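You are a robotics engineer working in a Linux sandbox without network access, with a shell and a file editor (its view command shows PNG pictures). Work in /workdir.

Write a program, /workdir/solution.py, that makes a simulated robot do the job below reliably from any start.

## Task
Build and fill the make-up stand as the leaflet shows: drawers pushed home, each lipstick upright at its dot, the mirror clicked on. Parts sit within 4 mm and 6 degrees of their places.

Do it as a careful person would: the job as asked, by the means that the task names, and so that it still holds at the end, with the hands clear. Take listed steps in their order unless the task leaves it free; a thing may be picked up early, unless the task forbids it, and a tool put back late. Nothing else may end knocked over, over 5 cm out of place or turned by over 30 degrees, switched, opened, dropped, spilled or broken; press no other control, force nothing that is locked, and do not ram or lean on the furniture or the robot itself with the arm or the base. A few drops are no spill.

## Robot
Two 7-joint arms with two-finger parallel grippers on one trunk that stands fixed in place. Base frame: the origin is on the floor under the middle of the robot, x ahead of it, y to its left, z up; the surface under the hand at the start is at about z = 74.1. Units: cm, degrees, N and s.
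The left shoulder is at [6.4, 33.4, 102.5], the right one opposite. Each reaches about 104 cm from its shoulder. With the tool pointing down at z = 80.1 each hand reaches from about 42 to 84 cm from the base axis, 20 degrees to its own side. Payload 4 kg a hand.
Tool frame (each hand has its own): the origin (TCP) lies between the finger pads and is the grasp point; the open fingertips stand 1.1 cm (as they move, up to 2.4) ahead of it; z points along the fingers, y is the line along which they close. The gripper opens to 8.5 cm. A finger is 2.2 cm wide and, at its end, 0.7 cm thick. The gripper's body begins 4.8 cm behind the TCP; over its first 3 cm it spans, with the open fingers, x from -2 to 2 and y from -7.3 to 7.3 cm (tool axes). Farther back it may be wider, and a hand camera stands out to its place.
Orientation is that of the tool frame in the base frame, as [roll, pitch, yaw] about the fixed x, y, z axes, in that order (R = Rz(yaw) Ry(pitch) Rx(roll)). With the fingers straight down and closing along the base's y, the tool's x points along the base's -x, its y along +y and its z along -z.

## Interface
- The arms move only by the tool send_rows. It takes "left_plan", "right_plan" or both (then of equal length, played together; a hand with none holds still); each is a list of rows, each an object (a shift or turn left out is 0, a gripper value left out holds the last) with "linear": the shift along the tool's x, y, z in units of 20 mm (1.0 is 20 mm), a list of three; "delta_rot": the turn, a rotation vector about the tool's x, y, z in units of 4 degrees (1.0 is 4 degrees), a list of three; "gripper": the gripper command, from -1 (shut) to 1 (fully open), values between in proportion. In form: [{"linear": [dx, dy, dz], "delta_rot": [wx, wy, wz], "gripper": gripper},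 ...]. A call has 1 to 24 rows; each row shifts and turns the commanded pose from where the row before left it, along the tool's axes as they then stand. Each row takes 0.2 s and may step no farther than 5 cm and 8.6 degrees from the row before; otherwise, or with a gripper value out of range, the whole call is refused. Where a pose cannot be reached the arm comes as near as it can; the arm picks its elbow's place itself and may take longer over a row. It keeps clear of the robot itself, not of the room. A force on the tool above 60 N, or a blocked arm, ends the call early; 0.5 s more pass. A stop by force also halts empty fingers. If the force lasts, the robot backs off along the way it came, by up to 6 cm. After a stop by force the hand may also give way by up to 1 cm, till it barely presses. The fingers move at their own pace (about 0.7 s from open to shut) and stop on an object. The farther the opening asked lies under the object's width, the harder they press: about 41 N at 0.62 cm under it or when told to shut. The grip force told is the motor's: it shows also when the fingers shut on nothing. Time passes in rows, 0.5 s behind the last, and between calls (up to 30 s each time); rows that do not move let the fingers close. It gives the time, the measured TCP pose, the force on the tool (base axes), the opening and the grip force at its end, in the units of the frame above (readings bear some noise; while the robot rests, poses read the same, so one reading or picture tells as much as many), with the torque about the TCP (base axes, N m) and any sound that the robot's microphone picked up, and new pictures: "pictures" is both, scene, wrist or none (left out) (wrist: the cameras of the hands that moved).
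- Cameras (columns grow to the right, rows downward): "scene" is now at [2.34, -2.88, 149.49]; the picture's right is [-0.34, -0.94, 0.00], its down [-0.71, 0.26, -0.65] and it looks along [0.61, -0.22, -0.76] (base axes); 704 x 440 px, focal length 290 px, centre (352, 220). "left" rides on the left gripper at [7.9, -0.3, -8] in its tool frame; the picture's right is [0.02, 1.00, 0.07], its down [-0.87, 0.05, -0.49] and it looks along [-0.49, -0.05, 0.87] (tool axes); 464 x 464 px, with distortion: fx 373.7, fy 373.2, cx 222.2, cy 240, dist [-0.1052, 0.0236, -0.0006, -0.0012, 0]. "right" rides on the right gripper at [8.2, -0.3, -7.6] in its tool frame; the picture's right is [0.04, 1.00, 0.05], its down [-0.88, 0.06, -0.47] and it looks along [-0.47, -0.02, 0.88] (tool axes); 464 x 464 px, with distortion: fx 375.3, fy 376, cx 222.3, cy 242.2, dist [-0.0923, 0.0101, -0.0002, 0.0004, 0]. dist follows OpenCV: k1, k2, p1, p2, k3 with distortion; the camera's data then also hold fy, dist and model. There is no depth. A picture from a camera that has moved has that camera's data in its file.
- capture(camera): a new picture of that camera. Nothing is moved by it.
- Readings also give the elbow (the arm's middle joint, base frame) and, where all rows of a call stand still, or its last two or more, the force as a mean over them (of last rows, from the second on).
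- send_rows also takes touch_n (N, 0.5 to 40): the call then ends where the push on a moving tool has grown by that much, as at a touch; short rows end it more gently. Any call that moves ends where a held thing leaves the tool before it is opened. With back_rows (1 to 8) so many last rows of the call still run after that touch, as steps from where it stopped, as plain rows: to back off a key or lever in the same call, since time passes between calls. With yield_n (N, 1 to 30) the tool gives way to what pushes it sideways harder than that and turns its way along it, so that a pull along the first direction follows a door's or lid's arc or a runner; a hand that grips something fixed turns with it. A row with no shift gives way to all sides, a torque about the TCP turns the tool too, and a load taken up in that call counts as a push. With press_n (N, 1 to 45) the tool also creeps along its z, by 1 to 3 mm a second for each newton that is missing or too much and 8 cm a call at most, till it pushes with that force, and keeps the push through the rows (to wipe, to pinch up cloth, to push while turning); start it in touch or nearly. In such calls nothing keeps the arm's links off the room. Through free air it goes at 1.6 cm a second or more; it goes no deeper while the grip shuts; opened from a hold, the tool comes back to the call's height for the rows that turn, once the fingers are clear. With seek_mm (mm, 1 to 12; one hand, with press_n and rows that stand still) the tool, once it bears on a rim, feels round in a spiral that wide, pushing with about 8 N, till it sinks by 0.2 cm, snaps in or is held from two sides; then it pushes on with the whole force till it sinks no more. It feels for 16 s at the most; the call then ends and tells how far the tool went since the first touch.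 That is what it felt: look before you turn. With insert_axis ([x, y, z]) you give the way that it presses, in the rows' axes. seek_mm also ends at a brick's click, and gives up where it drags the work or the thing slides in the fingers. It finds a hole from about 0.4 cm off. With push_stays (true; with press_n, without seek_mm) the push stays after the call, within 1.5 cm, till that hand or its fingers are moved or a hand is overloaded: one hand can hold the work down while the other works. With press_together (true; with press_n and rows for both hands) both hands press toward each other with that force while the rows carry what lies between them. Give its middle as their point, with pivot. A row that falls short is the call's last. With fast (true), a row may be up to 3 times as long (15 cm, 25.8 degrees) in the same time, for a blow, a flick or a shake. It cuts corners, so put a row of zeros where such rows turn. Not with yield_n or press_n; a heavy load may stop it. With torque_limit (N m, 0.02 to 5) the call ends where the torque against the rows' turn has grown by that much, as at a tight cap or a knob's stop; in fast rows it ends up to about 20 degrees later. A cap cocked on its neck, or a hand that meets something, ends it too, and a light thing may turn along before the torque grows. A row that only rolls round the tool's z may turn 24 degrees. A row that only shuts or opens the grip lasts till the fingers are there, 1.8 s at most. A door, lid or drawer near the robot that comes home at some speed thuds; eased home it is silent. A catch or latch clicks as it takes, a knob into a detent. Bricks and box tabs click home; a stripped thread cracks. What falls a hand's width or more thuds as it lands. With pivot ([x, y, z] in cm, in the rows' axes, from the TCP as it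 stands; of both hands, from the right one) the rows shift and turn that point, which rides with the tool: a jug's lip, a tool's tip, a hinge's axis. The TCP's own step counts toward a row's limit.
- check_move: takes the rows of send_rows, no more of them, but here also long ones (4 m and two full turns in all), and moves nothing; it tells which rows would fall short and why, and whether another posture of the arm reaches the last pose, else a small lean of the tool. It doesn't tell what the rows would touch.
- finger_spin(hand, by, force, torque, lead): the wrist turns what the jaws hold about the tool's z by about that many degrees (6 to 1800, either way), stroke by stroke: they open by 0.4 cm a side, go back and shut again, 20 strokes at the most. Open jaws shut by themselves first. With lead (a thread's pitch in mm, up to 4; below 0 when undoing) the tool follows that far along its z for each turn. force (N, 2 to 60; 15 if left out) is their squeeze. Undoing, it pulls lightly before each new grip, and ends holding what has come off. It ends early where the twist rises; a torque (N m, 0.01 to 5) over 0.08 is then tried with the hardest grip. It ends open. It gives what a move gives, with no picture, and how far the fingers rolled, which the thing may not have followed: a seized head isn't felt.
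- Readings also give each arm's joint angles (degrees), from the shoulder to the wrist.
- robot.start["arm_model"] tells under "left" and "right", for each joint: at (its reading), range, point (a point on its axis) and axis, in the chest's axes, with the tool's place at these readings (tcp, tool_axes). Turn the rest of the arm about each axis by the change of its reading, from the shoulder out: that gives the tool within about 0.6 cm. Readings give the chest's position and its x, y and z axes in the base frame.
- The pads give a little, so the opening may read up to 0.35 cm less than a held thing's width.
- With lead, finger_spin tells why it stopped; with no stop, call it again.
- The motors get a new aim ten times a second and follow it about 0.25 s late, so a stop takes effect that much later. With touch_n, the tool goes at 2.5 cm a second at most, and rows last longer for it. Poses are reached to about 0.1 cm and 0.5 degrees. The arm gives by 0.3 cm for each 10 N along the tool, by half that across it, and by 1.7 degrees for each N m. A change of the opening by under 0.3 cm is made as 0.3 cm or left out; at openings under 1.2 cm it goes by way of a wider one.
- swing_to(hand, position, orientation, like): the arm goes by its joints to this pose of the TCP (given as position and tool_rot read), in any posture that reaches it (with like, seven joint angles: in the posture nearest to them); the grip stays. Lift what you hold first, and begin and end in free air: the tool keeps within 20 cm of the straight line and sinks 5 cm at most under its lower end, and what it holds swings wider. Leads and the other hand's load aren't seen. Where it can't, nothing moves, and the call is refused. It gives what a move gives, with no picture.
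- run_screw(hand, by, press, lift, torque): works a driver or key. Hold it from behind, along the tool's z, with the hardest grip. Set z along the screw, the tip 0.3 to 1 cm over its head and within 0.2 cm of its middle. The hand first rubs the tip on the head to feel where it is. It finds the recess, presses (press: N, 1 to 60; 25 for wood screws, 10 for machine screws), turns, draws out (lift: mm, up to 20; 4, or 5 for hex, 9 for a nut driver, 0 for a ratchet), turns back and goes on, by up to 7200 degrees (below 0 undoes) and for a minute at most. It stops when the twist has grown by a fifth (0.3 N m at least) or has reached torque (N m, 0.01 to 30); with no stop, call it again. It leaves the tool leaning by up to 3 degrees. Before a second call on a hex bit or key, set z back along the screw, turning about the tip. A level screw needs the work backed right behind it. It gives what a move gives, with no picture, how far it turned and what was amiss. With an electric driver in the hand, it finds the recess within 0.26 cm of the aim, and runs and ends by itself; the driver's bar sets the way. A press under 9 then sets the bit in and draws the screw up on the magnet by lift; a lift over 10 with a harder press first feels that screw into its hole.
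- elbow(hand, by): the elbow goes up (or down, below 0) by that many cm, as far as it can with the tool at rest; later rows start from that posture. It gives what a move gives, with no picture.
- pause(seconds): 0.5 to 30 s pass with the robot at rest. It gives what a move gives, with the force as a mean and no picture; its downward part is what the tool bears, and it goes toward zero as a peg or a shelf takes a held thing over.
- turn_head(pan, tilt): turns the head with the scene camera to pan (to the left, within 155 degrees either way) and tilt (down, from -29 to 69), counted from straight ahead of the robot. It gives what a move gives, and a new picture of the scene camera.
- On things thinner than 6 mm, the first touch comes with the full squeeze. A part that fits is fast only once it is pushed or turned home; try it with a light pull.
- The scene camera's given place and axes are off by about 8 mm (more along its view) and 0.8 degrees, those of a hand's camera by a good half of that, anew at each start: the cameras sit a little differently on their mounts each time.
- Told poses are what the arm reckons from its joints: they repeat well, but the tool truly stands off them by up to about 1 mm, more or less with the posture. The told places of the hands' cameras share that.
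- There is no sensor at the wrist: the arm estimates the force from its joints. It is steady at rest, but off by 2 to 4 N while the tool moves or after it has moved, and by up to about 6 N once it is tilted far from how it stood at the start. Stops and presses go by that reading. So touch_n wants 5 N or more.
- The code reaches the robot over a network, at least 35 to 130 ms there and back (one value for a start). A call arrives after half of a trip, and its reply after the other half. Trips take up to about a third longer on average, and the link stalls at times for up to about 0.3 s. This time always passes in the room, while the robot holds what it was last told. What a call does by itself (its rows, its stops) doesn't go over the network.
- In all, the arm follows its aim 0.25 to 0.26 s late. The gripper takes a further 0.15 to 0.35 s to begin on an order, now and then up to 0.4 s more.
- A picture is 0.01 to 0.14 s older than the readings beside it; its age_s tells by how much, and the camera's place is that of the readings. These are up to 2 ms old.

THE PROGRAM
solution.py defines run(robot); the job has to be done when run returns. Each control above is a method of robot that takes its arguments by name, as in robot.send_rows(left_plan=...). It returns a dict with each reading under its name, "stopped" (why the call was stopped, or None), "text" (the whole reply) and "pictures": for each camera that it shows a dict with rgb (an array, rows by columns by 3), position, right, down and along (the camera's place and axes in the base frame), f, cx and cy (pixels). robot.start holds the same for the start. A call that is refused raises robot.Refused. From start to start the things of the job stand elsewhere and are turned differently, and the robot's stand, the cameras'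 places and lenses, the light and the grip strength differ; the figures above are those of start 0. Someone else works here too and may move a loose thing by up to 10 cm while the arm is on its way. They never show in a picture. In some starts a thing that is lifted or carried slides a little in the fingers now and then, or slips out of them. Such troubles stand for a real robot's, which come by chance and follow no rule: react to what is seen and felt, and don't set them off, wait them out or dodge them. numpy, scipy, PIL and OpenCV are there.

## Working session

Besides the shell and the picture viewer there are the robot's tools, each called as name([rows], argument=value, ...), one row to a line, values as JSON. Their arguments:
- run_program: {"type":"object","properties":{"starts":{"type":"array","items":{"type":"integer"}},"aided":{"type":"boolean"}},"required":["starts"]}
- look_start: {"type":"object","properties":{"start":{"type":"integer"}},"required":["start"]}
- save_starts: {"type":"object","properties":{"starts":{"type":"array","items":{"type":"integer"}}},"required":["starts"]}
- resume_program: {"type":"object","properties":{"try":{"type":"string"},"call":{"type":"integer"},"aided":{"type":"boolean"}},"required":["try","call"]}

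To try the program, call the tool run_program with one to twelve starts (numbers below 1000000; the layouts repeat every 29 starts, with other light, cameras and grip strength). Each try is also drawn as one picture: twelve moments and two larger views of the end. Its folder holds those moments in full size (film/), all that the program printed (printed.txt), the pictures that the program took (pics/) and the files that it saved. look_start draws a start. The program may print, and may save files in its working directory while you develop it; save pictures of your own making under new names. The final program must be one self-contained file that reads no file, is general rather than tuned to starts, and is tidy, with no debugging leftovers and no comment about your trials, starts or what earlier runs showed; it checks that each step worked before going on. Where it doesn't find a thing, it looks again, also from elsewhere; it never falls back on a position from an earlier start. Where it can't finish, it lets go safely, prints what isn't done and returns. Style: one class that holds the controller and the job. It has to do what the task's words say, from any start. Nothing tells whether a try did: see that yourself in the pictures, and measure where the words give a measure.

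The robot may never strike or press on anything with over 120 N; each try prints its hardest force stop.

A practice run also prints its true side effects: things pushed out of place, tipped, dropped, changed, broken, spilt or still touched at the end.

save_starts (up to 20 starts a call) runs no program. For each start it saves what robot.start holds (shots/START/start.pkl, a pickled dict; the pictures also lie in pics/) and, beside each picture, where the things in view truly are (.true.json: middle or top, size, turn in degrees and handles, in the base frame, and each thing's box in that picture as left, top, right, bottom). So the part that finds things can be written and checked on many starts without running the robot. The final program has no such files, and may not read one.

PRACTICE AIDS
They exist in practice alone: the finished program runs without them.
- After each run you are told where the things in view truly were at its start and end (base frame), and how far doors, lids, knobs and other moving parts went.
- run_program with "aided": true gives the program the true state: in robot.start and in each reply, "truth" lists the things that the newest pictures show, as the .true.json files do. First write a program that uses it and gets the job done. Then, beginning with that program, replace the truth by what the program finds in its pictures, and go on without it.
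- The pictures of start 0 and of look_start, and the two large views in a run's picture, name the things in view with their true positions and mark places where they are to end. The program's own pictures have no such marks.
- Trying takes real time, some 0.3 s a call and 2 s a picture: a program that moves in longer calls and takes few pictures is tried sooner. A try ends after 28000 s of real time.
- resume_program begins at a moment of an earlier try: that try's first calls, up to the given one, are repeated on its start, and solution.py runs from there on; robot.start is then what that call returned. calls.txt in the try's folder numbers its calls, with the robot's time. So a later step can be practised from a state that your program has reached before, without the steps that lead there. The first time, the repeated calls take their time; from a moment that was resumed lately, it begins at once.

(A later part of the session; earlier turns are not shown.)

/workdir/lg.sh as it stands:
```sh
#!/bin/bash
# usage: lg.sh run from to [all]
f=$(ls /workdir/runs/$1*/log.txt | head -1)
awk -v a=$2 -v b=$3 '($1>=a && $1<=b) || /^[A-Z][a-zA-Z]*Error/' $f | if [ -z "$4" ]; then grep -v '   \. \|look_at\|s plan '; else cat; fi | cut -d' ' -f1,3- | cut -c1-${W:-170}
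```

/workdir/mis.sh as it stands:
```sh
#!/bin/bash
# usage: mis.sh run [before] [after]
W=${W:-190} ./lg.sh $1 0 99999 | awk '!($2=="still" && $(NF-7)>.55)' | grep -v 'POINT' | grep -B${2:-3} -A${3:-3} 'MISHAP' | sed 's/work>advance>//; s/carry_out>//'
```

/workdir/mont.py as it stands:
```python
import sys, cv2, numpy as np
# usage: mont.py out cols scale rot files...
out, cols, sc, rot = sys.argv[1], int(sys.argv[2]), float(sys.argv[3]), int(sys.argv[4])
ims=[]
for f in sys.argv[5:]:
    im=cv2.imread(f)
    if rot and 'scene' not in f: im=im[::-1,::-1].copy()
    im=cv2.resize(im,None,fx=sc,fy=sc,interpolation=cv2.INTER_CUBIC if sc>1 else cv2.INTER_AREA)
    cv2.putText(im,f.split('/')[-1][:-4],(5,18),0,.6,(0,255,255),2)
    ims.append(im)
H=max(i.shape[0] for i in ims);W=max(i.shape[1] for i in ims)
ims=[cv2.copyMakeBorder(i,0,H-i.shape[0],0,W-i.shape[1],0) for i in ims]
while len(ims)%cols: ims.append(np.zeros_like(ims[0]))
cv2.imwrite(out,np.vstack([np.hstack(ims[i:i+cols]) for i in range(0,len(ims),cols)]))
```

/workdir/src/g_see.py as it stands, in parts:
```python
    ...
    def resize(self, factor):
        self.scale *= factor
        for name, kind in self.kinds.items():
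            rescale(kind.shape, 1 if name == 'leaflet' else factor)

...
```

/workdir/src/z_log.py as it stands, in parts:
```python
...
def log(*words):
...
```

```bash
cd /workdir && ./lg.sh 030_start2 152 224 all | grep -v still | cut -c1-200; ls runs/030_start2 | grep fit_02 | head -20; python mont.py v/a.jpg 1 0.6 0 runs/030_start2/fit_0201_refound.jpg runs/030_start2/fit_0223_deck.jpg
```

```text
152 measure back panel 0.90 [0.06 0.18 -0.06 2.24 0.09 -0.15] base 0.67 [0.01 -0.23 0.03 0.07 -0.04 0.19] [-0.13 0 -0.08 0.07 -0.15 0.05]
152 PLACED back panel [0.05 -0.06 -0.02 -1.63 0.04 -0.13]
152 POINT 5
152 plan deck right [2.8 -0.3 2.7] 30 5.62 6.50 right [2.8 -0.3 2.7] 30 7.75 6.50 meet None cost 13.37
152 CHOSEN deck right [2.8 -0.3 2.7] 30 5.62 6.50 right [2.8 -0.3 2.7] 30 7.75 6.50 meet None cost 13.37
153    . r 2 [48.99 18.42 88.98] err [0.21 0.07 0.09] 0.41 F [-1.8 -1.9 1.9] open 6.51  
153 travel fault right 1.68 ease -1.68 [46 37 0 97 85 27 -66] 7 20 [48.78 18.35 88.89 112.5 -6.4 102.2] [78.5 -8.26 83.9 180 -30 2.2]
154    . l 18 [43.94 60.96 107.97] err [-0.06 0.04 -0.03] 0.20 F [-0.7 0.6 -0.4] open 2.99  
156    . r 20 [78.5 -8.36 83.83] err [0 -0.1 -0.07] 0.47 F [-1.1 -0.6 0] open 6.51  
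157 measure deck 0.87 [0.01 0.12 0.04 0.09 0.06 -0.02]
158    . r 5 [79.87 -8.47 81.43] err [-0.02 -0.16 -0.08] 0.54 F [-1.5 -0.8 1.4] open 6.51  
159    . r 4 [81.91 -8.34 77.75] err [-0.08 -0.1 -0.12] 0.54 F [-2.6 -0.9 0.9] open 6.51 {'touch_n': 9} 
160    . r 2 [81.95 -8.39 77.8] err [-0.04 -0.15 -0.07] 0.39 F [-2.7 -0.3 0.8] open 4.12  
161    . r 5 [81.99 -8.36 80.74] err [0 -0.12 -0.13] 0.34 F [-2 -1.7 -4.4] open 4.12  
163    . r 17 [81.92 -8.17 90.18] err [20.14 -23.65 2.8] 85.97 F [-1.3 -1.8 1.1] open 0.00  stopped in row 4 (right hand): the held thing left the tool
163 MISHAP stopped in row 4 (right hand): the held thing left the tool; the commanded pose is now the measured one work>advance>carry_out>insert>travel>follow
163 POINT mishap
164    . r 19 [44 -44.02 107.98] err [0 -0.02 -0.02] 0.20 F [-0.7 -0.1 1.1] open 0.00  
165    . l 16 [66.03 8.01 111.88] err [0.03 0.01 -0.22] 0.16 F [-1 -0.6 -0.3] open 8.49  
165    . r 9 [66.04 -51.98 112.14] err [0.04 0.02 0.04] 0.16 F [-3.5 -1.7 0.6] open 8.51  
168    . l 7 [66 28.12 111.99] err [0 0.12 -0.11] 0.13 F [-0.3 -0.1 0.8] open 8.49  
168    . r 6 [66.01 -33.95 112.11] err [0.01 0.05 0.01] 0.27 F [-2.4 -1.2 -0.1] open 8.51  
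171    . l 6 [65.95 44.06 112.02] err [-0.05 0.06 -0.08] 0.24 F [0 -1.2 -0.3] open 8.49  
171    . r 7 [66.02 -11.97 112.04] err [0.02 0.03 -0.06] 0.22 F [-0.3 -1.9 -0.1] open 8.51  
174    . l 6 [50.93 44.06 111.99] err [-0.07 0.06 -0.11] 0.20 F [0.7 -0.4 1.6] open 8.49  
174    . r 6 [50.97 -12.01 112.07] err [-0.03 -0.01 -0.03] 0.36 F [-1 1.4 0.7] open 8.51  
177    . l 6 [50.99 28.01 111.97] err [-0.01 0.01 -0.13] 0.09 F [0 -1.1 -0.5] open 8.49  
177    . r 7 [51.02 -33.98 112.02] err [0.02 0.02 -0.08] 0.33 F [-1.7 -1 0.3] open 8.51  
180    . l 7 [50.96 8 111.85] err [-0.04 0 -0.25] 0.34 F [-0.6 0 -1] open 8.49  
180    . r 6 [51.03 -52.04 112.07] err [0.03 -0.04 -0.03] 0.32 F [-0.6 -1.3 0.5] open 8.51  
182 look_at left 29.26
184    . l 14 [58.79 29.52 101.5] err [0.01 0.09 -0.15] 0.45 F [-0.7 0.2 0.2] open 8.49  
185 look_at right 29.34
187    . r 18 [63.55 3.92 98.98] err [0 0.07 -0.06] 0.17 F [0.8 0.7 2.1] open 8.51  
188 look_at right 34.23
190    . r 18 [42.99 19.05 95.63] err [-0.05 -0.02 -0.07] 0.23 F [-1.2 -0.7 0.5] open 8.51  
191 look_at right 43.11
193    . r 20 [58.33 4.36 99] err [0.01 0.1 -0.04] 0.28 F [0.5 0.6 1.2] open 8.51  
194 measure base 0.71 [0 -0.16 -0.04 0.46 0.1 0.01] [-0.06 0.02 0.06 -0.16 -0.03 0.1] [-0.08 -0.05 0.01 0.18 -0.17 -0.02] [-0.04 0.06 0.04 -0.13 0.07 0.03]
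194 look_at right 4.53
196    . r 13 [74.78 -1.91 94.98] err [-0.01 0.1 -0.05] 0.24 F [-2.1 -2.7 -0.5] open 8.51  
197 look_at right 4.28
199    . r 14 [77.59 -19 94.76] err [0.04 0.11 0.06] 0.19 F [-1 -0.2 0.8] open 8.51  
200 look_at right 15.36
201 likeliest deck 0.60 6 [85.16 -8.51 74.13]
201 REFOUND deck [85.16 -8.51 74.13 0.3 0.3 -178.1]
201 POINT 5
201 plan deck right [2.8 -0.3 2.7] 30 8.18 6.50 right [2.8 -0.3 2.7] 30 6.59 6.50 meet None cost 14.77
201 CHOSEN deck right [2.8 -0.3 2.7] 30 8.18 6.50 right [2.8 -0.3 2.7] 30 6.59 6.50 meet None cost 14.77
202    . r 2 [77.59 -19 94.75] err [0.04 0.11 0.05] 0.19 F [-1.1 -0.3 0.8] open 6.51  
205    . r 31 [78.28 -8.34 83.82] err [0.05 0.06 -0.06] 0.22 F [-1.5 -0.1 0.8] open 6.51  
206 measure deck 0.44 [-0.85 -0.48 0.03 0.21 -0.01 0.17]
206 POINT 5
206 plan deck right [2.8 -0.3 2.7] 30 5.36 6.50 right [2.8 -0.3 2.7] 30 9.42 6.50 meet None cost 14.79
206 CHOSEN deck right [2.8 -0.3 2.7] 30 5.36 6.50 right [2.8 -0.3 2.7] 30 9.42 6.50 meet None cost 14.79
207    . r 2 [78.29 -8.33 83.85] err [0.06 0.07 -0.03] 0.15 F [-1.5 -0.2 0.8] open 6.51  
209    . r 4 [79.13 -7.85 83.9] err [0.07 0.02 -0.01] 0.27 F [-0.4 -2 1.3] open 6.51  
210 measure deck 0.47 [-0.09 0 -0.03 -0.16 -0.05 0]
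211    . r 6 [80.61 -7.8 81.46] err [0.04 0.06 -0.01] 0.10 F [-0.7 -0.2 2.1] open 6.51  
212    . r 4 [82.68 -7.79 77.79] err [-0.01 0.01 -0.05] 0.18 F [-1.5 -0.8 0.7] open 6.51 {'touch_n': 9} 
213    . r 2 [82.7 -7.71 77.86] err [0.01 0.09 0.02] 0.06 F [-2.9 -1 2.6] open 4.12  
214    . r 5 [82.62 -7.82 80.73] err [-0.07 -0.02 -0.11] 0.19 F [-1.5 -0.7 -4.3] open 4.12  
215    . l 13 [43.86 60.95 107.9] err [-0.14 0.03 -0.1] 0.00 F [-0.9 0.8 0.5] open 8.49  
218    . r 46 [61.87 15.52 87.48] err [0.07 0.07 0.09] 0.22 F [1.3 0.3 -4.2] open 4.12  
219 look_at left 28.01
219 travel fault left 3.47 ease -3.47 [-165 8 180 115 24 53 91] 14 33 [44 60.92 108 180 0 0] [42.45 10.06 97.44 127.8 20.1 131.6]
222    . l 33 [42.51 10.12 97.16] err [0.06 0.06 -0.28] 0.30 F [1.3 0.1 -0.1] open 8.49  
223 measure deck 0.49 [-0.18 -0.04 -0.06 -0.11 -0.13 0.17] base 0.70 [-0.29 0.1 0.05 0.03 0.05 0.15] [0 0.11 0.07 -0.19 -0.05 0.04]
224    . r 4 [61.95 15.6 86.02] err [0.02 0.06 0.03] 0.15 F [0.5 0.6 -4.5] open 4.12  
fit_0201_refound.jpg
fit_0206_deck.jpg
fit_0210_deck.jpg
fit_0223_deck.jpg
fit_0232_deck.jpg
fit_0239_deck.jpg
fit_0248_deck.jpg
fit_0279_base.jpg
fit_0286_onyx.jpg
fit_0296_refound.jpg
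```

View /workdir/runs/030_start2/fit_0223_deck.jpg

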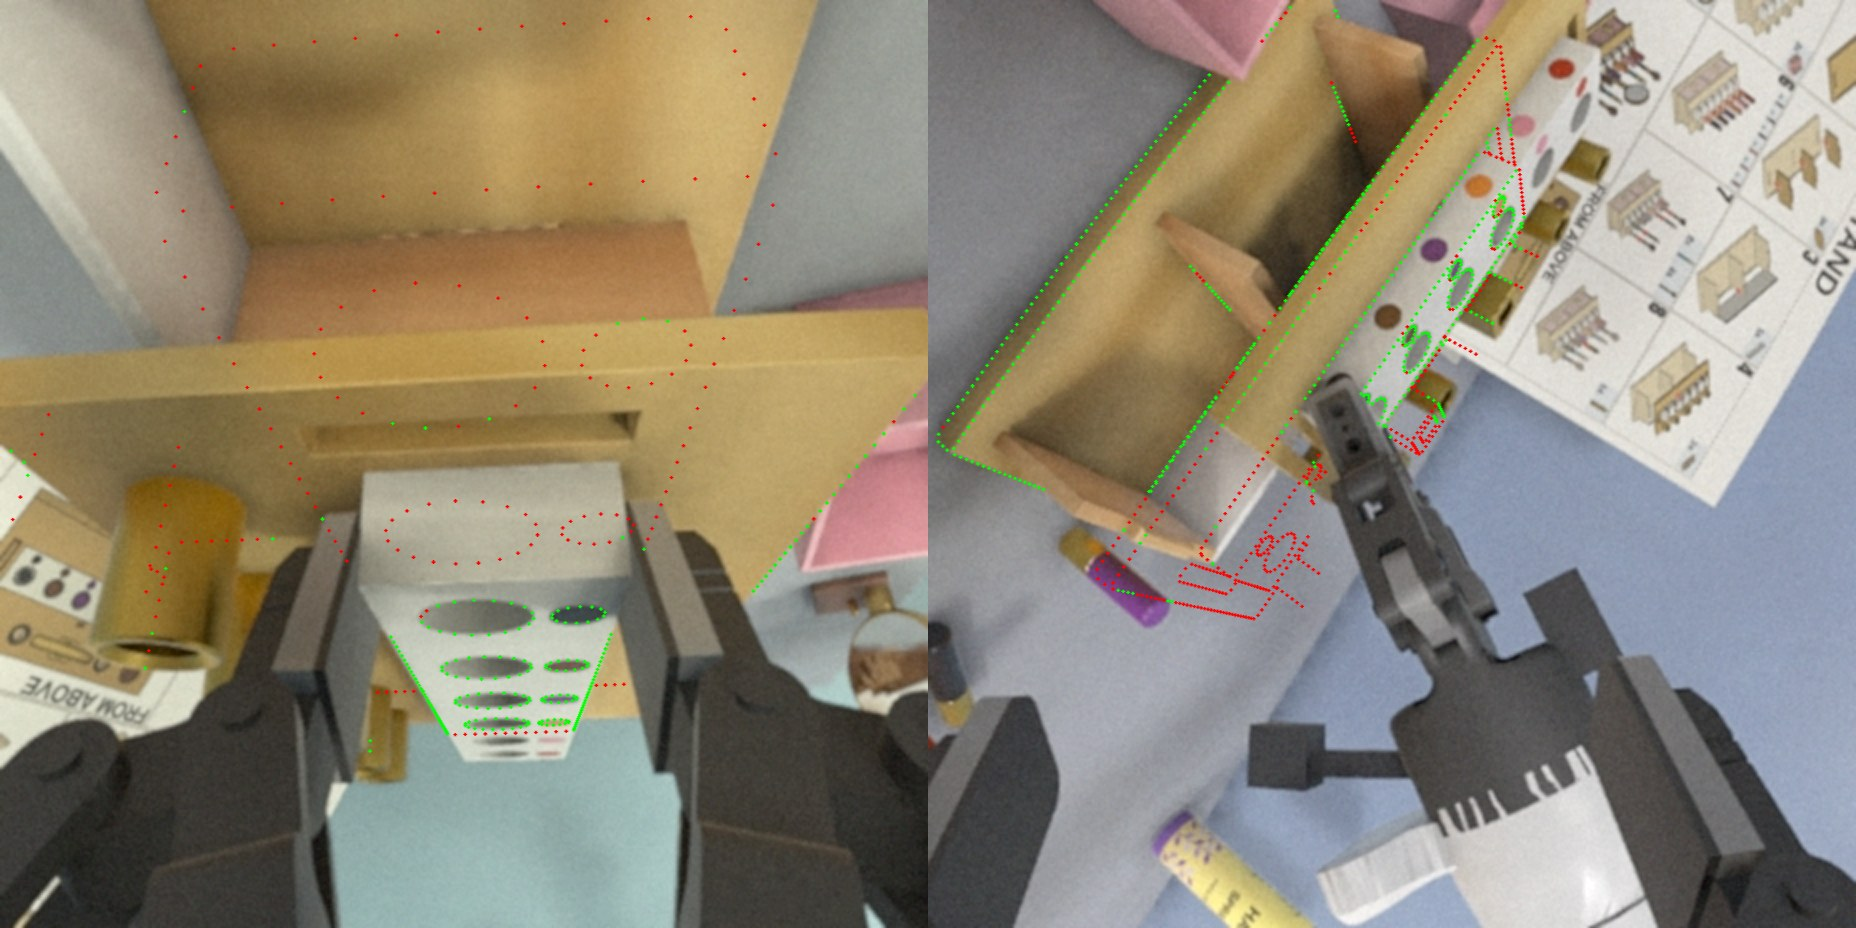

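```bash
cd /workdir && python - <<'E'
import cv2,numpy as np
a=cv2.imread('runs/030_start2/fit_0201_refound.jpg');b=cv2.imread('runs/030_start2/fit_0206_deck.jpg')
print(a.shape,b.shape)
im=np.hstack([a,b]); cv2.imwrite('v/a.jpg',cv2.resize(im,None,fx=.4,fy=.4,interpolation=cv2.INTER_AREA))
E
```

```text
(928, 2784, 3) (928, 928, 3)
```

View /workdir/v/a.jpg

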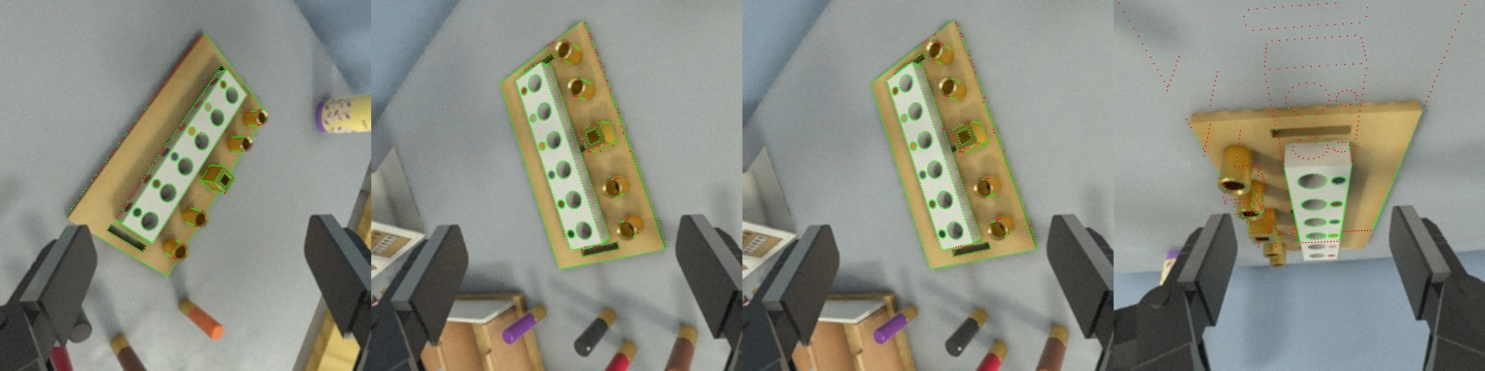

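```bash
cd /workdir && cat > stats.py <<'E'
import glob,re,collections,numpy as np,sys
S=collections.defaultdict(list)
for f in sorted(sum([glob.glob(f'runs/{r}_*/log.txt') for r in sys.argv[1:]],[])):
    L=[l.split(None,2)[2].strip() if len(l.split())>2 else '' for l in open(f)]
    L=[l for l in L if not l.startswith(('.','look_at','travel','SECOND','TANG','SWING'))]
    for i,l in enumerate(L):
        if l.startswith('measure'):
            m=re.findall(r'([a-z][a-z ]*?) (\d\.\d\d) \[',l[8:])
            ctx='approach' if L[i-1].startswith(('CHOSEN','DRAG','ASIDE')) else 'placed' if i+1<len(L) and L[i+1].startswith('PLACED') else 'sight' if len(m)>1 else 'other'
            for k,(n,s) in enumerate(m): S[(ctx if k==0 else 'host',n.split()[-1] if 'lip' in n else n.strip())].append((float(s),f[5:-8].replace('start','')))
for k in sorted(S):
    v=sorted(S[k]); a=np.array([x for x,_ in v]); print(f'{k[0]:9}{k[1]:13}',len(a),'med %.2f'%np.median(a),' '.join(f'{x:.2f}({r})' for x,r in v[:6]))
E
python stats.py 028 029 030
```

```text
approach back panel    14 med 0.93 0.84(029_9) 0.85(029_4) 0.86(030_8) 0.89(029_0) 0.90(030_2) 0.91(029_1)
approach deck          14 med 0.85 0.44(030_2) 0.47(030_2) 0.75(029_9) 0.82(029_1) 0.84(029_4) 0.84(030_26)
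approach drawer        26 med 0.81 0.71(029_4) 0.73(029_3) 0.74(029_4) 0.74(029_9) 0.74(030_8) 0.75(030_7)
approach lipstick      54 med 0.72 0.45(029_9) 0.50(029_4) 0.50(029_4) 0.52(030_13) 0.53(029_9) 0.61(029_4)
approach mirror        7 med 0.70 0.50(029_9) 0.65(029_1) 0.66(028_14) 0.70(030_26) 0.71(029_4) 0.71(030_8)
approach post          12 med 0.39 0.28(029_9) 0.30(029_0) 0.34(029_0) 0.34(030_13) 0.36(029_0) 0.37(030_8)
approach powder brush  16 med 0.78 0.42(029_9) 0.50(029_0) 0.51(030_26) 0.53(029_0) 0.60(030_13) 0.66(029_1)
approach shadow brush  16 med 0.63 0.53(029_9) 0.55(029_4) 0.57(029_1) 0.60(029_0) 0.61(029_1) 0.62(030_8)
approach upright       64 med 0.80 0.25(030_7) 0.35(029_2) 0.44(029_2) 0.61(030_6) 0.62(030_26) 0.66(030_8)
host     base          156 med 0.80 0.59(029_9) 0.62(029_9) 0.63(029_9) 0.63(030_2) 0.64(030_2) 0.64(030_2)
host     deck          247 med 0.81 0.19(030_10) 0.48(030_10) 0.59(029_4) 0.63(029_9) 0.65(029_9) 0.68(030_8)
host     post          7 med 0.71 0.60(030_13) 0.65(028_14) 0.65(029_9) 0.71(030_26) 0.72(030_8) 0.74(029_1)
other    back panel    2 med 0.82 0.75(030_10) 0.89(030_10)
other    base          31 med 0.79 0.43(030_7) 0.70(030_6) 0.71(030_2) 0.71(030_7) 0.72(030_6) 0.73(030_5)
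other    deck          18 med 0.86 0.78(030_8) 0.79(030_13) 0.80(029_9) 0.81(029_4) 0.81(030_26) 0.82(029_9)
other    drawer        13 med 0.82 0.46(030_10) 0.63(029_3) 0.78(030_13) 0.79(029_4) 0.81(029_9) 0.82(029_1)
other    lipstick      6 med 0.81 0.16(030_2) 0.70(029_3) 0.80(030_7) 0.83(029_0) 0.86(029_1) 0.86(030_7)
other    post          27 med 0.42 0.36(030_13) 0.36(030_8) 0.37(030_13) 0.37(030_8) 0.38(030_13) 0.38(030_13)
other    upright       14 med 0.50 0.00(030_6) 0.14(030_7) 0.15(030_7) 0.16(030_7) 0.19(030_7) 0.24(030_7)
placed   back panel    13 med 0.90 0.75(029_9) 0.83(029_4) 0.84(030_26) 0.89(030_6) 0.90(028_14) 0.90(029_0)
placed   deck          11 med 0.83 0.78(030_26) 0.80(029_9) 0.80(030_8) 0.82(030_6) 0.83(029_1) 0.83(029_4)
placed   drawer        35 med 0.80 0.67(029_9) 0.68(029_9) 0.70(029_9) 0.71(030_8) 0.72(030_10) 0.72(030_13)
placed   lipstick      48 med 0.79 0.69(029_9) 0.70(029_4) 0.71(029_4) 0.71(029_9) 0.71(030_26) 0.72(029_0)
placed   mirror        7 med 0.70 0.63(029_9) 0.67(030_13) 0.68(029_4) 0.70(029_1) 0.71(030_26) 0.71(030_8)
placed   post          7 med 0.73 0.70(029_1) 0.70(029_4) 0.73(029_9) 0.73(030_26) 0.76(030_13) 0.77(028_14)
placed   powder brush  16 med 0.83 0.71(029_0) 0.78(030_26) 0.79(029_1) 0.79(029_9) 0.81(028_14) 0.81(030_13)
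placed   shadow brush  16 med 0.76 0.69(030_26) 0.71(029_9) 0.72(029_1) 0.72(029_1) 0.72(029_9) 0.74(030_26)
placed   upright       45 med 0.74 0.66(030_2) 0.67(029_3) 0.67(029_3) 0.67(029_3) 0.67(029_9) 0.68(030_5)
sight    back panel    13 med 0.87 0.76(029_4) 0.82(030_8) 0.84(029_0) 0.85(028_14) 0.85(030_10) 0.85(030_5)
sight    deck          27 med 0.79 0.46(030_2) 0.47(030_2) 0.47(030_2) 0.47(030_2) 0.47(030_2) 0.48(030_2)
sight    drawer        24 med 0.79 0.00(029_0) 0.24(030_10) 0.24(030_10) 0.25(030_10) 0.26(030_10) 0.28(030_10)
sight    lipstick      48 med 0.77 0.66(029_9) 0.67(029_9) 0.70(030_26) 0.71(030_26) 0.72(029_9) 0.73(029_9)
sight    mirror        7 med 0.70 0.64(029_1) 0.69(029_9) 0.70(029_4) 0.70(030_13) 0.72(030_8) 0.75(028_14)
sight    post          7 med 0.73 0.67(030_26) 0.70(030_13) 0.71(029_9) 0.73(028_14) 0.73(029_1) 0.82(029_4)
sight    powder brush  16 med 0.82 0.77(028_14) 0.78(029_9) 0.79(029_0) 0.80(028_14) 0.80(030_13) 0.80(030_8)
sight    shadow brush  16 med 0.79 0.65(029_9) 0.67(030_8) 0.71(028_14) 0.71(029_1) 0.72(029_1) 0.74(030_26)
sight    upright       47 med 0.74 0.47(029_2) 0.58(029_4) 0.63(029_3) 0.66(030_5) 0.67(029_2) 0.68(029_9)
```

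```bash
cd /workdir && ./mis.sh 030_start6 7 2 | head -24; echo ------; ./mis.sh 030_start7 10 2 | head -24
```

```text
153 PLACED back panel [0.01 -0.02 -0.03 -0.34 0.1 -0.08]
153 CHOSEN deck right [7 -0.3 2.7] 30 7.96 5.60 right [7 -0.3 2.7] 30 9.17 6.60 meet None cost 17.12
159 measure deck 0.84 [-0.1 -0.08 0.09 -0.02 0.28 0.04]
170 measure deck 0.80 [0.25 0.03 -0.64 -0.01 -5.44 -0.2] base 0.65 [-0.04 -0.15 0.06 0 -0.13 0.33] [-0.11 -0.05 0.02 -0.01 0.09 -0.36]
175 short deck 0.26
179 measure deck 0.82 [0.07 0 0.23 -0.1 1.71 0.12] base 0.66 [0.02 0.11 0.01 -0.05 0.03 -0.62] [0.05 0.01 -0.06 -0.02 -0.04 0.15]
179 PLACED deck [0.03 -0.18 0.48 0.01 2.3 0.87]
179 MISHAP the deck does not sit right carry_out
182 SWING right [31.5 17.8 65.4 88.3 -16.3 84.3 34.5]
213 measure base 0.70 [0.06 0 0.02 0 0.12 0.01] [0.02 0 0 0 0 -0.05] [-0.02 0 -0.04 0.06 -0.07 0] [-0.01 -0.02 0.03 0.03 -0.01 0.05]
213 still upright 0.52 23.42 [-0.11 -0.05 -0.01 0.3 -0.12 -0.93]
219 measure upright 0.35 [0.06 -0.17 0 0.23 -0.41 -2.8] [-0.01 0.01 0 -0.01 -0.01 0]
229 measure upright 0.72 [0.07 0.1 0.12 0.64 -7.27 0.07] [0 -0.01 0 0.01 0.01 -0.01] [-0.03 -0.01 -0.02 0.03 -0.06 -0.01]
229 MISHAP True is not in list take_stock>find_again>measure>log_fit
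262 measure base 0.72 [-0.06 0 0 0.01 0.03 0.05] [-0.01 -0.04 0.02 0.04 0.01 -0.05] [0.01 -0.1 -0.01 0.14 0 0.08] [-0.01 -0.02 0.03 0.04 -0.01 0.01]
269 measure upright 0.65 [0.03 0.19 0.04 -2.77 -0.56 -1.59] [0 -0.03 0 0.04 0 0] [0 0 0 0 0 0]
269 MISHAP True is not in list take_stock>find_again>measure>log_fit
301 measure base 0.75 [0 0 0.02 0.1 0.01 0.03] [-0.01 -0.01 0.01 0 0 -0.02] [-0.01 -0.01 0.02 0 0 -0.01] [-0.02 0.05 -0.01 -0.07 -0.04 0.13]
307 measure upright 0.00 [0 0 0 0 0 0] [0 0 0 0 0 0]
316 measure upright 0.70 [0.04 0.16 0.2 1.16 -6.37 0.14] [-0.02 0.02 0.01 -0.02 -0.02 -0.01] [-0.08 0.03 0.01 -0.04 -0.09 0]
316 MISHAP True is not in list take_stock>find_again>measure>log_fit
349 measure base 0.75 [-0.04 0.01 -0.03 0.01 0.06 -0.01] [-0.01 -0.03 -0.01 0.06 0 0.02] [0.02 -0.06 -0.04 0.08 0 0.08] [0 -0.01 0.02 0.03 0.01 0.02]
351 measure upright 0.77 [0.07 0.12 0 0.04 -0.02 0.42] [0 -0.01 0 0.01 0 0]
358 measure upright 0.66 [0.04 0.16 0.03 -2.71 -0.95 -1.96] [0 -0.03 0 0.04 0 0] [-0.01 -0.01 0 0.01 -0.01 0]
------
116 ASIDE coral lipstick [61.46 -10.57 74.25 0 0 0]
122 measure coral lipstick 0.61 [0 -0.04 0.01 -0.12 0 0]
134 measure coral lipstick 0.80 [-0.04 0 -0.02 0.13 0.86 0] [-0.01 0.01 0 -0.01 -0.02 0]
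141 DRAG left 0 11 11
145 measure upright 0.70 [-0.02 -0.02 -0.01 0.03 0.08 -0.16]
156 measure base 0.43 [-0.12 -1.42 0.04 -0.05 0.09 -4.74] [0.01 0.02 0 -0.02 0.05 0]
156 jobs [14, 14, 10, 22, 10, 26, 10, 26, 42, 30, 28, 28, 30, 42, 16, 16, 17, 17, 8, 14]
156 stand 147 stay 89.61 best 66.26 31.46 [56.94 10.69 74.25 0 0 110.7] [53.94 10.69 74.25 0 0 125.7]
156 DRAG left 0 5 5
160 measure upright 0.25 [-0.19 -0.17 -0.01 0.04 0.01 -0.04]
160 MISHAP the upright is not where it was drag>approach
192 measure base 0.71 [-0.09 -0.02 0.02 -0.02 0 -0.09] [0.06 -0.01 0.04 -0.03 0.07 0.01] [0.04 0.03 -0.11 -0.06 0.06 0.01] [-0.02 0.05 0.02 -0.08 0.01 0]
192 still upright 0.16 358.78 [-0.38 0.17 0.15 -0.21 -0.95 3.93]
196 measure upright 0.15 [-0.07 -0.16 -0.03 0.37 0.37 1.41] [-0.01 -0.01 0 0.01 -0.02 0]
203 measure upright 0.19 [-0.23 0.18 0.08 -2.56 -4.05 -0.08] [0.01 -0.04 0 0.06 0.02 0] [0 0 0 0 0 0]
203 MISHAP True is not in list take_stock>find_again>measure>log_fit
236 measure base 0.84 [0.1 -0.04 -0.05 -0.07 0.1 -0.12] [0.02 -0.06 -0.03 0.11 0 0.01] [0.03 0.04 0.09 -0.04 0 0.01] [0 -0.06 -0.06 0.14 -0.04 0]
242 measure upright 0.14 [-0.05 0 0.05 -1.22 -2.12 1.88] [0 -0.01 0 0.02 0 0] [0 0.04 0.01 -0.08 0 -0.01]
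242 MISHAP True is not in list take_stock>find_again>measure>log_fit
274 measure base 0.85 [0.02 0.06 -0.06 -0.15 -0.01 -0.2] [0.06 0.03 0.01 0 0.09 0.07] [-0.01 0.04 0.01 -0.11 -0.04 0.03] [-0.02 -0.01 -0.03 0.02 -0.03 -0.04]
280 measure upright 0.16 [-0.07 0.1 0.03 -4.7 -1.19 0.41] [0 -0.01 0 0.01 0 -0.01] [0 0.03 0 -0.06 -0.01 0]
280 MISHAP True is not in list take_stock>find_again>measure>log_fit
281 SWING left [4.7 28.1 63.8 77.3 -24.8 89.5 56.4]
314 measure base 0.82 [-0.02 0.05 -0.03 -0.06 -0.01 -0.09] [0.03 0.06 0.06 -0.04 0.05 0.01] [0.04 0.05 0.01 -0.1 0.03 0.02] [-0.02 0 0.02 0.01 0.04 -0.06]
```

```bash
cd /workdir && ./lg.sh 030_start6 159 179 all | cut -c1-190 | grep -v look_at; echo; ./lg.sh 030_start7 141 156 all | cut -c1-190;  python - <<'E'
import cv2,numpy as np
a=cv2.imread('runs/030_start6/fit_0179_deck.jpg');b=cv2.imread('runs/030_start7/fit_0156_base.jpg')
im=np.vstack([a,b]); cv2.imwrite('v/a.jpg',cv2.resize(im,None,fx=.55,fy=.55,interpolation=cv2.INTER_AREA))
E
```

```text
159 measure deck 0.84 [-0.1 -0.08 0.09 -0.02 0.28 0.04]
160    . r 5 [80.23 -11.78 81.44] err [0.03 0.08 -0.01] 0.21 F [-1.6 0.6 2.2] open 5.64  
161    . r 4 [82.1 -12.77 77.83] err [0.02 0.07 0.01] 0.21 F [-1.4 0.2 0.7] open 5.64 {'touch_n': 9} 
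162    . r 2 [82.07 -12.77 77.83] err [-0.01 0.07 0.01] 0.26 F [-2.3 0.1 0.4] open 4.15  
163    . r 5 [82.02 -12.68 80.85] err [-0.06 0.16 0.03] 0.24 F [-0.9 -0.3 -4.6] open 4.15  
165    . r 17 [53.88 10.15 87.56] err [-0.03 0.04 0.08] 0.44 F [-0.6 0.5 -1.5] open 4.15  
168    . l 14 [58.16 31.72 98.05] err [0 -0.05 0.02] 0.24 F [-0.4 2.2 1.4] open 3.00  
169    . l 2 [58.16 31.72 98.05] err [0 -0.05 0.02] 0.24 F [-0.2 2.2 1.7] open 8.52  
170 measure deck 0.80 [0.25 0.03 -0.64 -0.01 -5.44 -0.2] base 0.65 [-0.04 -0.15 0.06 0 -0.13 0.33] [-0.11 -0.05 0.02 -0.01 0.09 -0.36]
171    . r 5 [53.73 10.25 86.01] err [-0.09 0.05 0.02] 0.65 F [-1.2 1.9 -2.4] open 4.15  
172    . r 2 [53.88 10.13 85.95] err [0 -0.04 -0.03] 0.69 F [-2.1 1.1 -2] open 4.15  
173    . r 2 [53.76 10.2 85.94] err [-0.08 -0.01 -0.07] 0.78 F [-1.3 0.1 -2.5] open 4.15  
174    . r 2 [53.86 10.21 86.03] err [-0.02 0 -0.02] 0.82 F [-2 0.4 -4] open 4.15  
175    . r 7 [53.87 10.26 85.07] err [-0.01 0.05 0.18] 0.17 F [-1.1 -0.5 3.7] open 4.15 {'touch_n': 14} 
175 short deck 0.26
176    . r 2 [53.86 10.26 85.08] err [-0.02 0.05 0.19] 0.17 F [-1.3 0.7 2.5] open 6.65  
177    . r 7 [49.89 9.16 90.63] err [-0.03 -0.02 0.06] 0.20 F [-1.1 1.3 0.7] open 6.65  
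179 measure deck 0.82 [0.07 0 0.23 -0.1 1.71 0.12] base 0.66 [0.02 0.11 0.01 -0.05 0.03 -0.62] [0.05 0.01 -0.06 -0.02 -0.04 0.15]
179 PLACED deck [0.03 -0.18 0.48 0.01 2.3 0.87]
179 MISHAP the deck does not sit right work>advance>carry_out
179 POINT mishap

141    . l 7 [59.95 -10.63 87.81] err [-0.03 -0.04 0.06] 0.00 F [1.3 -0.3 0.3] open 4.20  
141 POINT 2
141 DRAG left 0 11 11
142    . l 2 [59.97 -10.61 87.81] err [-0.01 -0.02 0.06] 0.00 F [1.2 -0.2 0.4] open 3.00  
144    . l 10 [70.19 16.1 88.23] err [0 0.03 -0.04] 0.21 F [0.5 0 1.1] open 3.00  
145 measure upright 0.70 [-0.02 -0.02 -0.01 0.03 0.08 -0.16]
146    . l 6 [70.23 16.07 85.49] err [0.01 -0.01 0.02] 0.13 F [1.1 -0.7 -0.2] open 3.00  
147    . l 4 [70.19 16.06 81.21] err [-0.03 -0.03 -0.06] 0.13 F [-1.9 -0.1 0.8] open 3.00 {'touch_n': 9} 
148    . l 2 [70.27 16.08 81.27] err [0.05 -0.01 0] 0.13 F [0.2 0.2 -0.1] open 0.76  
150    . l 40 [55.49 10.13 81.65] err [0.26 0.07 0.36] 0.54 F [1.9 0.9 5.7] open 0.76 {'touch_n': 14} 
151    . l 2 [55.46 10.11 81.65] err [0.23 0.05 0.36] 0.25 F [0.2 -1.5 -1.2] open 2.96  
152    . l 7 [55.3 10.12 88.31] err [0.07 0.08 0.02] 0.25 F [-1.4 0.1 0.6] open 2.96  
153 look_at right 24.80
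155    . r 14 [63.26 -8.47 90.12] err [-0.14 0.03 0.11] 0.37 F [0.4 0.5 -0.2] open 8.48  
156 measure base 0.43 [-0.12 -1.42 0.04 -0.05 0.09 -4.74] [0.01 0.02 0 -0.02 0.05 0]
156 POINT 2
156 jobs [14, 14, 10, 22, 10, 26, 10, 26, 42, 30, 28, 28, 30, 42, 16, 16, 17, 17, 8, 14]
156 stand 147 stay 89.61 best 66.26 31.46 [56.94 10.69 74.25 0 0 110.7] [53.94 10.69 74.25 0 0 125.7]
156 DRAG left 0 5 5
```

View /workdir/v/a.jpg

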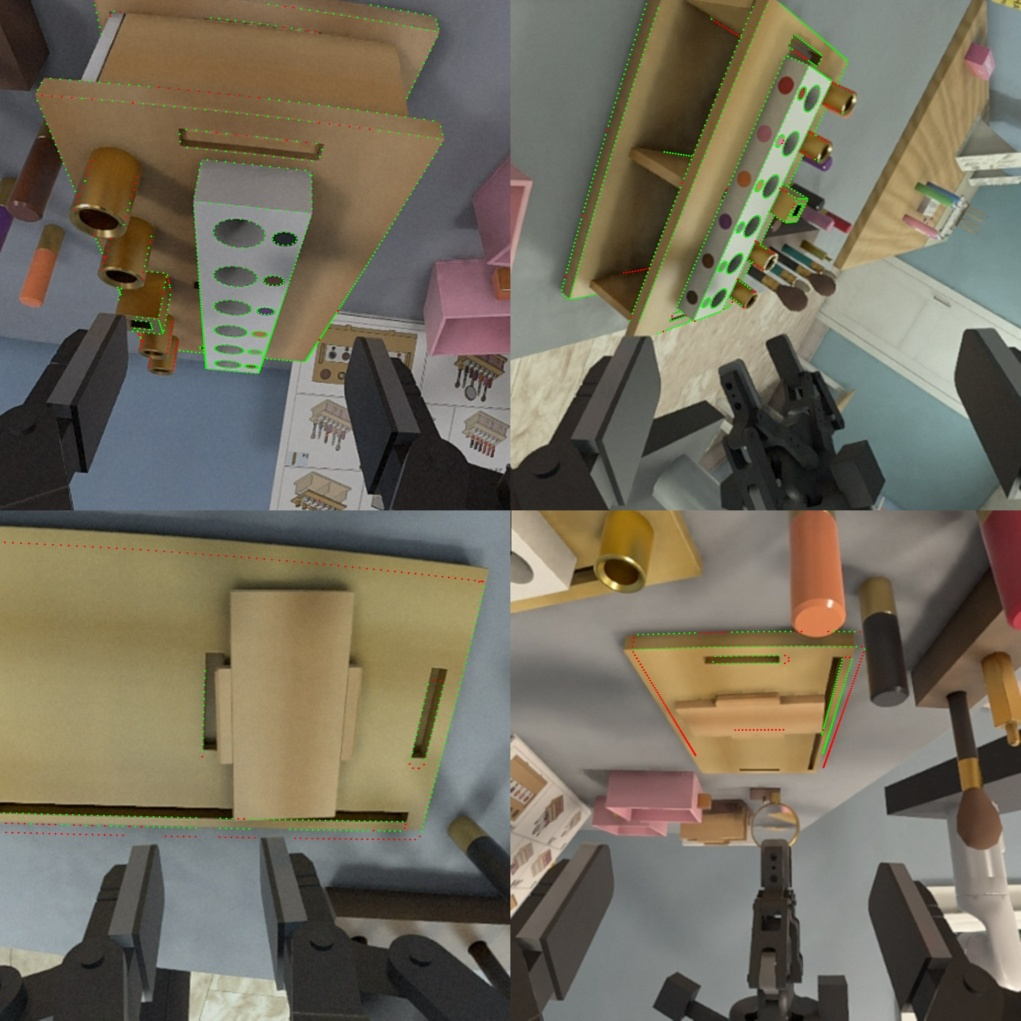

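```bash
cd /workdir && W=200 ./mis.sh 030_start10 12 1 | head -50
```

```text
238 measure drawer 0.79 [-0.09 0.1 -0.01 -1.35 -0.22 -0.6] deck 0.83 [-0.03 0 0.02 0.05 -0.03 -0.05] [-0.01 0.01 -0.07 0.01 -0.03 0.06] [-0.02 -0.06 -0.02 0.07 0.01 0.03]
238 PLACED drawer [-0.07 0.08 -0.01 -1.4 -0.2 -0.55]
238 CHOSEN drawer right [0 -7.9 3.1] 0 5.91 3.80 right [0 -7.9 3.1] 0 5.46 3.80 meet None cost 11.37
244 measure drawer 0.81 [-0.04 0.02 -0.01 0.13 0.06 -0.11]
251 travel fault left 0.74 ease 1.61 [-151 5 180 111 9 49 16] 6 19 [44 44 108 180 0 0] [40.49 -6.73 93.82 -132.6 -9.2 -95.8]
252 TANGLED left [-8.5 11.3 10.2 87.6 -2.1 81.2 18.7] [40.49 -6.73 93.82 -132.6 -9.2 -95.8]
252 travel fault left 0.74 ease 1.61 [-151 5 180 111 9 49 16] 6 19 [44 44 108 180 0 0] [40.49 -6.73 93.82 -132.6 -9.2 -95.8]
256 measure drawer 0.82 [0.06 0.03 0.02 -0.23 -0.01 -0.09] deck 0.80 [0.02 -0.07 -0.01 0.01 0 -0.13] [0.01 -0.02 -0.02 0.05 0.01 -0.01]
259 slid [-0.04 -2.83 0.11 -0.36 0.03 0.12]
270 measure drawer 0.81 [-0.04 0.01 0.08 0.74 -0.17 0.05] deck 0.82 [-0.04 0.15 -0.01 0.05 0.02 0.17] [-0.03 -0.06 -0.01 0.19 -0.04 0]
270 PLACED drawer [-0.01 -3 0.18 0.42 -0.17 0.01]
277 measure drawer 0.24 [-0.03 0.06 0.05 -1.95 0.12 1.22] deck 0.48 [0.08 -0.12 0.2 -0.04 -0.01 -0.31] [0 -0.03 0.01 0.05 0.01 0.06]
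277 MISHAP the drawer is not in its place push_home>look_over
277 travel fault left 0.21 ease -0.21 [-154 6 180 113 8 46 96] 17 36 [42.55 -4.23 93.75 138.7 36.3 109.9] [44 44 108 180 0 0]
279 SWING left [120.1 -16.2 125.3 88 -166.3 -82.7 -175.3]
279 SWING left [120.1 -16.2 125.3 88 -166.3 -82.7 -175.3]
309 measure deck 0.89 [-0.06 -0.05 0.01 -0.03 -0.02 -0.1] [-0.02 -0.03 0.02 0.05 -0.01 0.07] [-0.06 0.01 0.05 -0.01 -0.06 0.03] [-0.06 0.01 0.06 -0.01 -0.06 0.02]
309 still drawer 0.47 53.31 [0.34 0.08 0 0.34 -0.04 0.01]
315 measure drawer 0.46 [-0.03 -1.08 -0.02 -1.43 -0.08 -0.68] [0.06 0 0.02 -0.01 0.11 0.02]
324 measure drawer 0.25 [0.31 -0.08 0.04 -0.25 1.7 4.13] deck 0.85 [0.01 -0.01 -0.02 -0.02 0.03 0.14] [0.04 0.01 0.04 -0.01 0.11 -0.01]
324 MISHAP the drawer is not in its place push_home>look_over
353 measure deck 0.87 [-0.02 -0.04 0.05 -0.08 -0.04 -0.03] [0.01 0.02 -0.06 -0.07 -0.03 -0.07] [-0.05 0.01 0.01 0.03 -0.04 -0.03] [-0.05 0.01 0.02 0.02 -0.04 -0.03]
362 measure drawer 0.26 [0.05 0.1 0.07 -1.73 -1.48 0.83] deck 0.85 [0 -0.07 -0.06 0.01 0.03 0.07] [0.06 0.02 0 -0.02 0.12 0.01]
362 MISHAP the drawer is not in its place push_home>look_over
391 measure deck 0.89 [0 -0.05 0.04 -0.06 -0.06 -0.05] [-0.03 0.02 0.01 -0.03 -0.04 -0.01] [0.01 0.03 -0.07 -0.06 0 -0.06] [-0.04 0.02 0.02 -0.03 -0.04 -0.01]
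400 measure drawer 0.28 [0 0.13 0.01 -1.16 -0.18 0.33] deck 0.84 [-0.05 -0.05 -0.05 -0.03 0.04 0.08] [0.05 0.03 0.03 -0.03 0.11 -0.02]
400 MISHAP the drawer is not in its place push_home>look_over
429 measure deck 0.87 [-0.02 -0.07 0.04 -0.14 -0.04 -0.1] [0.01 0.04 -0.05 -0.05 -0.03 -0.04] [-0.07 0.03 0.01 0 -0.06 -0.03] [-0.07 0.03 0.01 0 -0.06 -0.03]
431 SWING left [29.5 16.5 61.2 88.4 -14.3 83.5 32.2]
439 measure drawer 0.72 [0.1 -0.03 -0.11 -0.16 -0.47 -0.79] deck 0.88 [-0.04 -0.1 -0.04 -0.05 -0.04 -0.02] [-0.02 -0.02 -0.04 0.07 0.01 0.03]
439 PLACED drawer [0.05 -0.29 -0.1 -0.15 -0.89 -1.06]
445 measure drawer 0.24 [0.11 -0.01 0.12 -1.51 1.52 2.29] deck 0.19 [-0.02 -0.42 -0.06 0 -0.04 0.33] [0.05 -0.03 -0.01 0.08 0.08 0.03]
445 MISHAP the stand is not where it was push_home>look_over>measure_at_stand
```

```bash
cd /workdir && ./lg.sh 030_start10 259 277 all | cut -c1-230; ./lg.sh 030_start10 431 445 all | cut -c1-230;  python - <<'E'
import cv2,numpy as np
a=cv2.imread('runs/030_start10/fit_0270_drawer.jpg');b=cv2.imread('runs/030_start10/fit_0277_drawer.jpg')
im=np.vstack([a,b]); cv2.imwrite('v/a.jpg',cv2.resize(im,None,fx=.5,fy=.5,interpolation=cv2.INTER_AREA))
E
```

```text
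259    . r 21 [61.27 -11.47 80.69] err [0.03 -0.08 0.06] 0.38 F [-1.7 1.5 0.1] open 1.52 {'touch_n': 7} 
259 slid [-0.04 -2.83 0.11 -0.36 0.03 0.12]
260    . r 2 [61.22 -11.44 80.66] err [-0.02 -0.05 0.03] 0.29 F [-1.8 -0.1 2.6] open 3.82  
261    . r 7 [61.2 -11.36 87.67] err [-0.02 -0.02 0.04] 0.38 F [-1.2 -1 -0.5] open 3.82  
261 POINT 8
262    . r 2 [61.23 -11.38 87.72] err [0.01 -0.04 0.09] 0.10 F [0 -0.4 -0.5] open 0.00  
264    . r 5 [60.85 -8.4 84.95] err [0.03 -0.04 -0.01] 0.22 F [-0.8 -2.3 1] open 0.00  
265 look_at left 31.49
266    . r 21 [43.89 -64.35 107.94] err [-0.11 -0.02 -0.06] 0.14 F [-1.1 -2.1 1.1] open 0.00  
268    . l 16 [42.43 -4.12 93.8] err [-0.12 0.11 0.05] 0.29 F [5.3 -1.4 1.2] open 8.46  
270 measure drawer 0.81 [-0.04 0.01 0.08 0.74 -0.17 0.05] deck 0.82 [-0.04 0.15 -0.01 0.05 0.02 0.17] [-0.03 -0.06 -0.01 0.19 -0.04 0]
270 PLACED drawer [-0.01 -3 0.18 0.42 -0.17 0.01]
272    . r 34 [57.26 -20.79 87.12] err [-3.65 -12.19 6.21] 18.21 F [0.5 0.1 4.8] open 0.00 {'touch_n': 9} stopped in row 3 (right hand): touch; the commanded pose now lie
273    . r 33 [57.4 -20.81 87.12] err [-3.98 -7.9 6.29] 17.29 F [0 0.6 1.5] open 0.00 {'touch_n': 7} stopped in row 3 (right hand): touch; the commanded pose now lies on 
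274    . r 19 [61.21 -11.16 83.21] err [0.01 0.14 2.39] 1.39 F [-2.6 -1.4 1.9] open 0.00  stopped in row 19 (right hand): the force on the tool passed its limit at 60 N (
275    . r 4 [61.23 -11.19 89.33] err [0.02 -0.03 0.12] 0.22 F [-1.9 0.4 0.3] open 0.00  
276 look_at left 32.41
277 measure drawer 0.24 [-0.03 0.06 0.05 -1.95 0.12 1.22] deck 0.48 [0.08 -0.12 0.2 -0.04 -0.01 -0.31] [0 -0.03 0.01 0.05 0.01 0.06]
277 MISHAP the drawer is not in its place work>advance>push_home>look_over
277 POINT mishap
277 travel fault left 0.21 ease -0.21 [-154 6 180 113 8 46 96] 17 36 [42.55 -4.23 93.75 138.7 36.3 109.9] [44 44 108 180 0 0]
431    . l 17 [44.12 43.92 108.11] err [0.12 -0.08 0.11] 0.37 F [0.3 -0.3 -0.9] open 8.46  
431 SWING left [29.5 16.5 61.2 88.4 -14.3 83.5 32.2]
434    . r 21 [49.69 -12.21 85.12] err [-0.21 -0.05 0.08] 0.40 F [-0.6 -0.1 0.8] open 0.00  
435 look_at left 36.82
436    . r 20 [44.08 -64.42 108.08] err [0.08 -0.09 0.08] 0.30 F [-0.2 0.4 1.2] open 0.00  
438    . l 16 [61.7 3.32 90.49] err [-0.05 0.01 0.03] 0.31 F [0.4 -3.8 -1.7] open 8.46  
439 measure drawer 0.72 [0.1 -0.03 -0.11 -0.16 -0.47 -0.79] deck 0.88 [-0.04 -0.1 -0.04 -0.05 -0.04 -0.02] [-0.02 -0.02 -0.04 0.07 0.01 0.03]
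439 PLACED drawer [0.05 -0.29 -0.1 -0.15 -0.89 -1.06]
440    . r 31 [48.69 -23.88 87.21] err [-1.42 -11.44 6.24] 20.94 F [-1.4 0 2.3] open 0.00 {'touch_n': 9} stopped in row 24 (right hand): touch; the commanded pose now lie
441    . r 35 [48.74 -23.79 87.22] err [-1.4 -9.74 6.17] 21.03 F [-1.9 1.6 3.2] open 0.00 {'touch_n': 7} stopped in row 3 (right hand): touch; the commanded pose now lies
442    . r 20 [49.64 -12.25 80.76] err [-0.31 0.19 -0.28] 0.89 F [-4.2 5.3 0.7] open 0.00  
443    . r 4 [49.73 -12.44 86.93] err [-0.22 0 -0.11] 0.45 F [-3 0.8 -0.3] open 0.00  
444 look_at left 31.42
445 measure drawer 0.24 [0.11 -0.01 0.12 -1.51 1.52 2.29] deck 0.19 [-0.02 -0.42 -0.06 0 -0.04 0.33] [0.05 -0.03 -0.01 0.08 0.08 0.03]
445 MISHAP the stand is not where it was work>advance>push_home>look_over>measure_at_stand
445 POINT mishap
```

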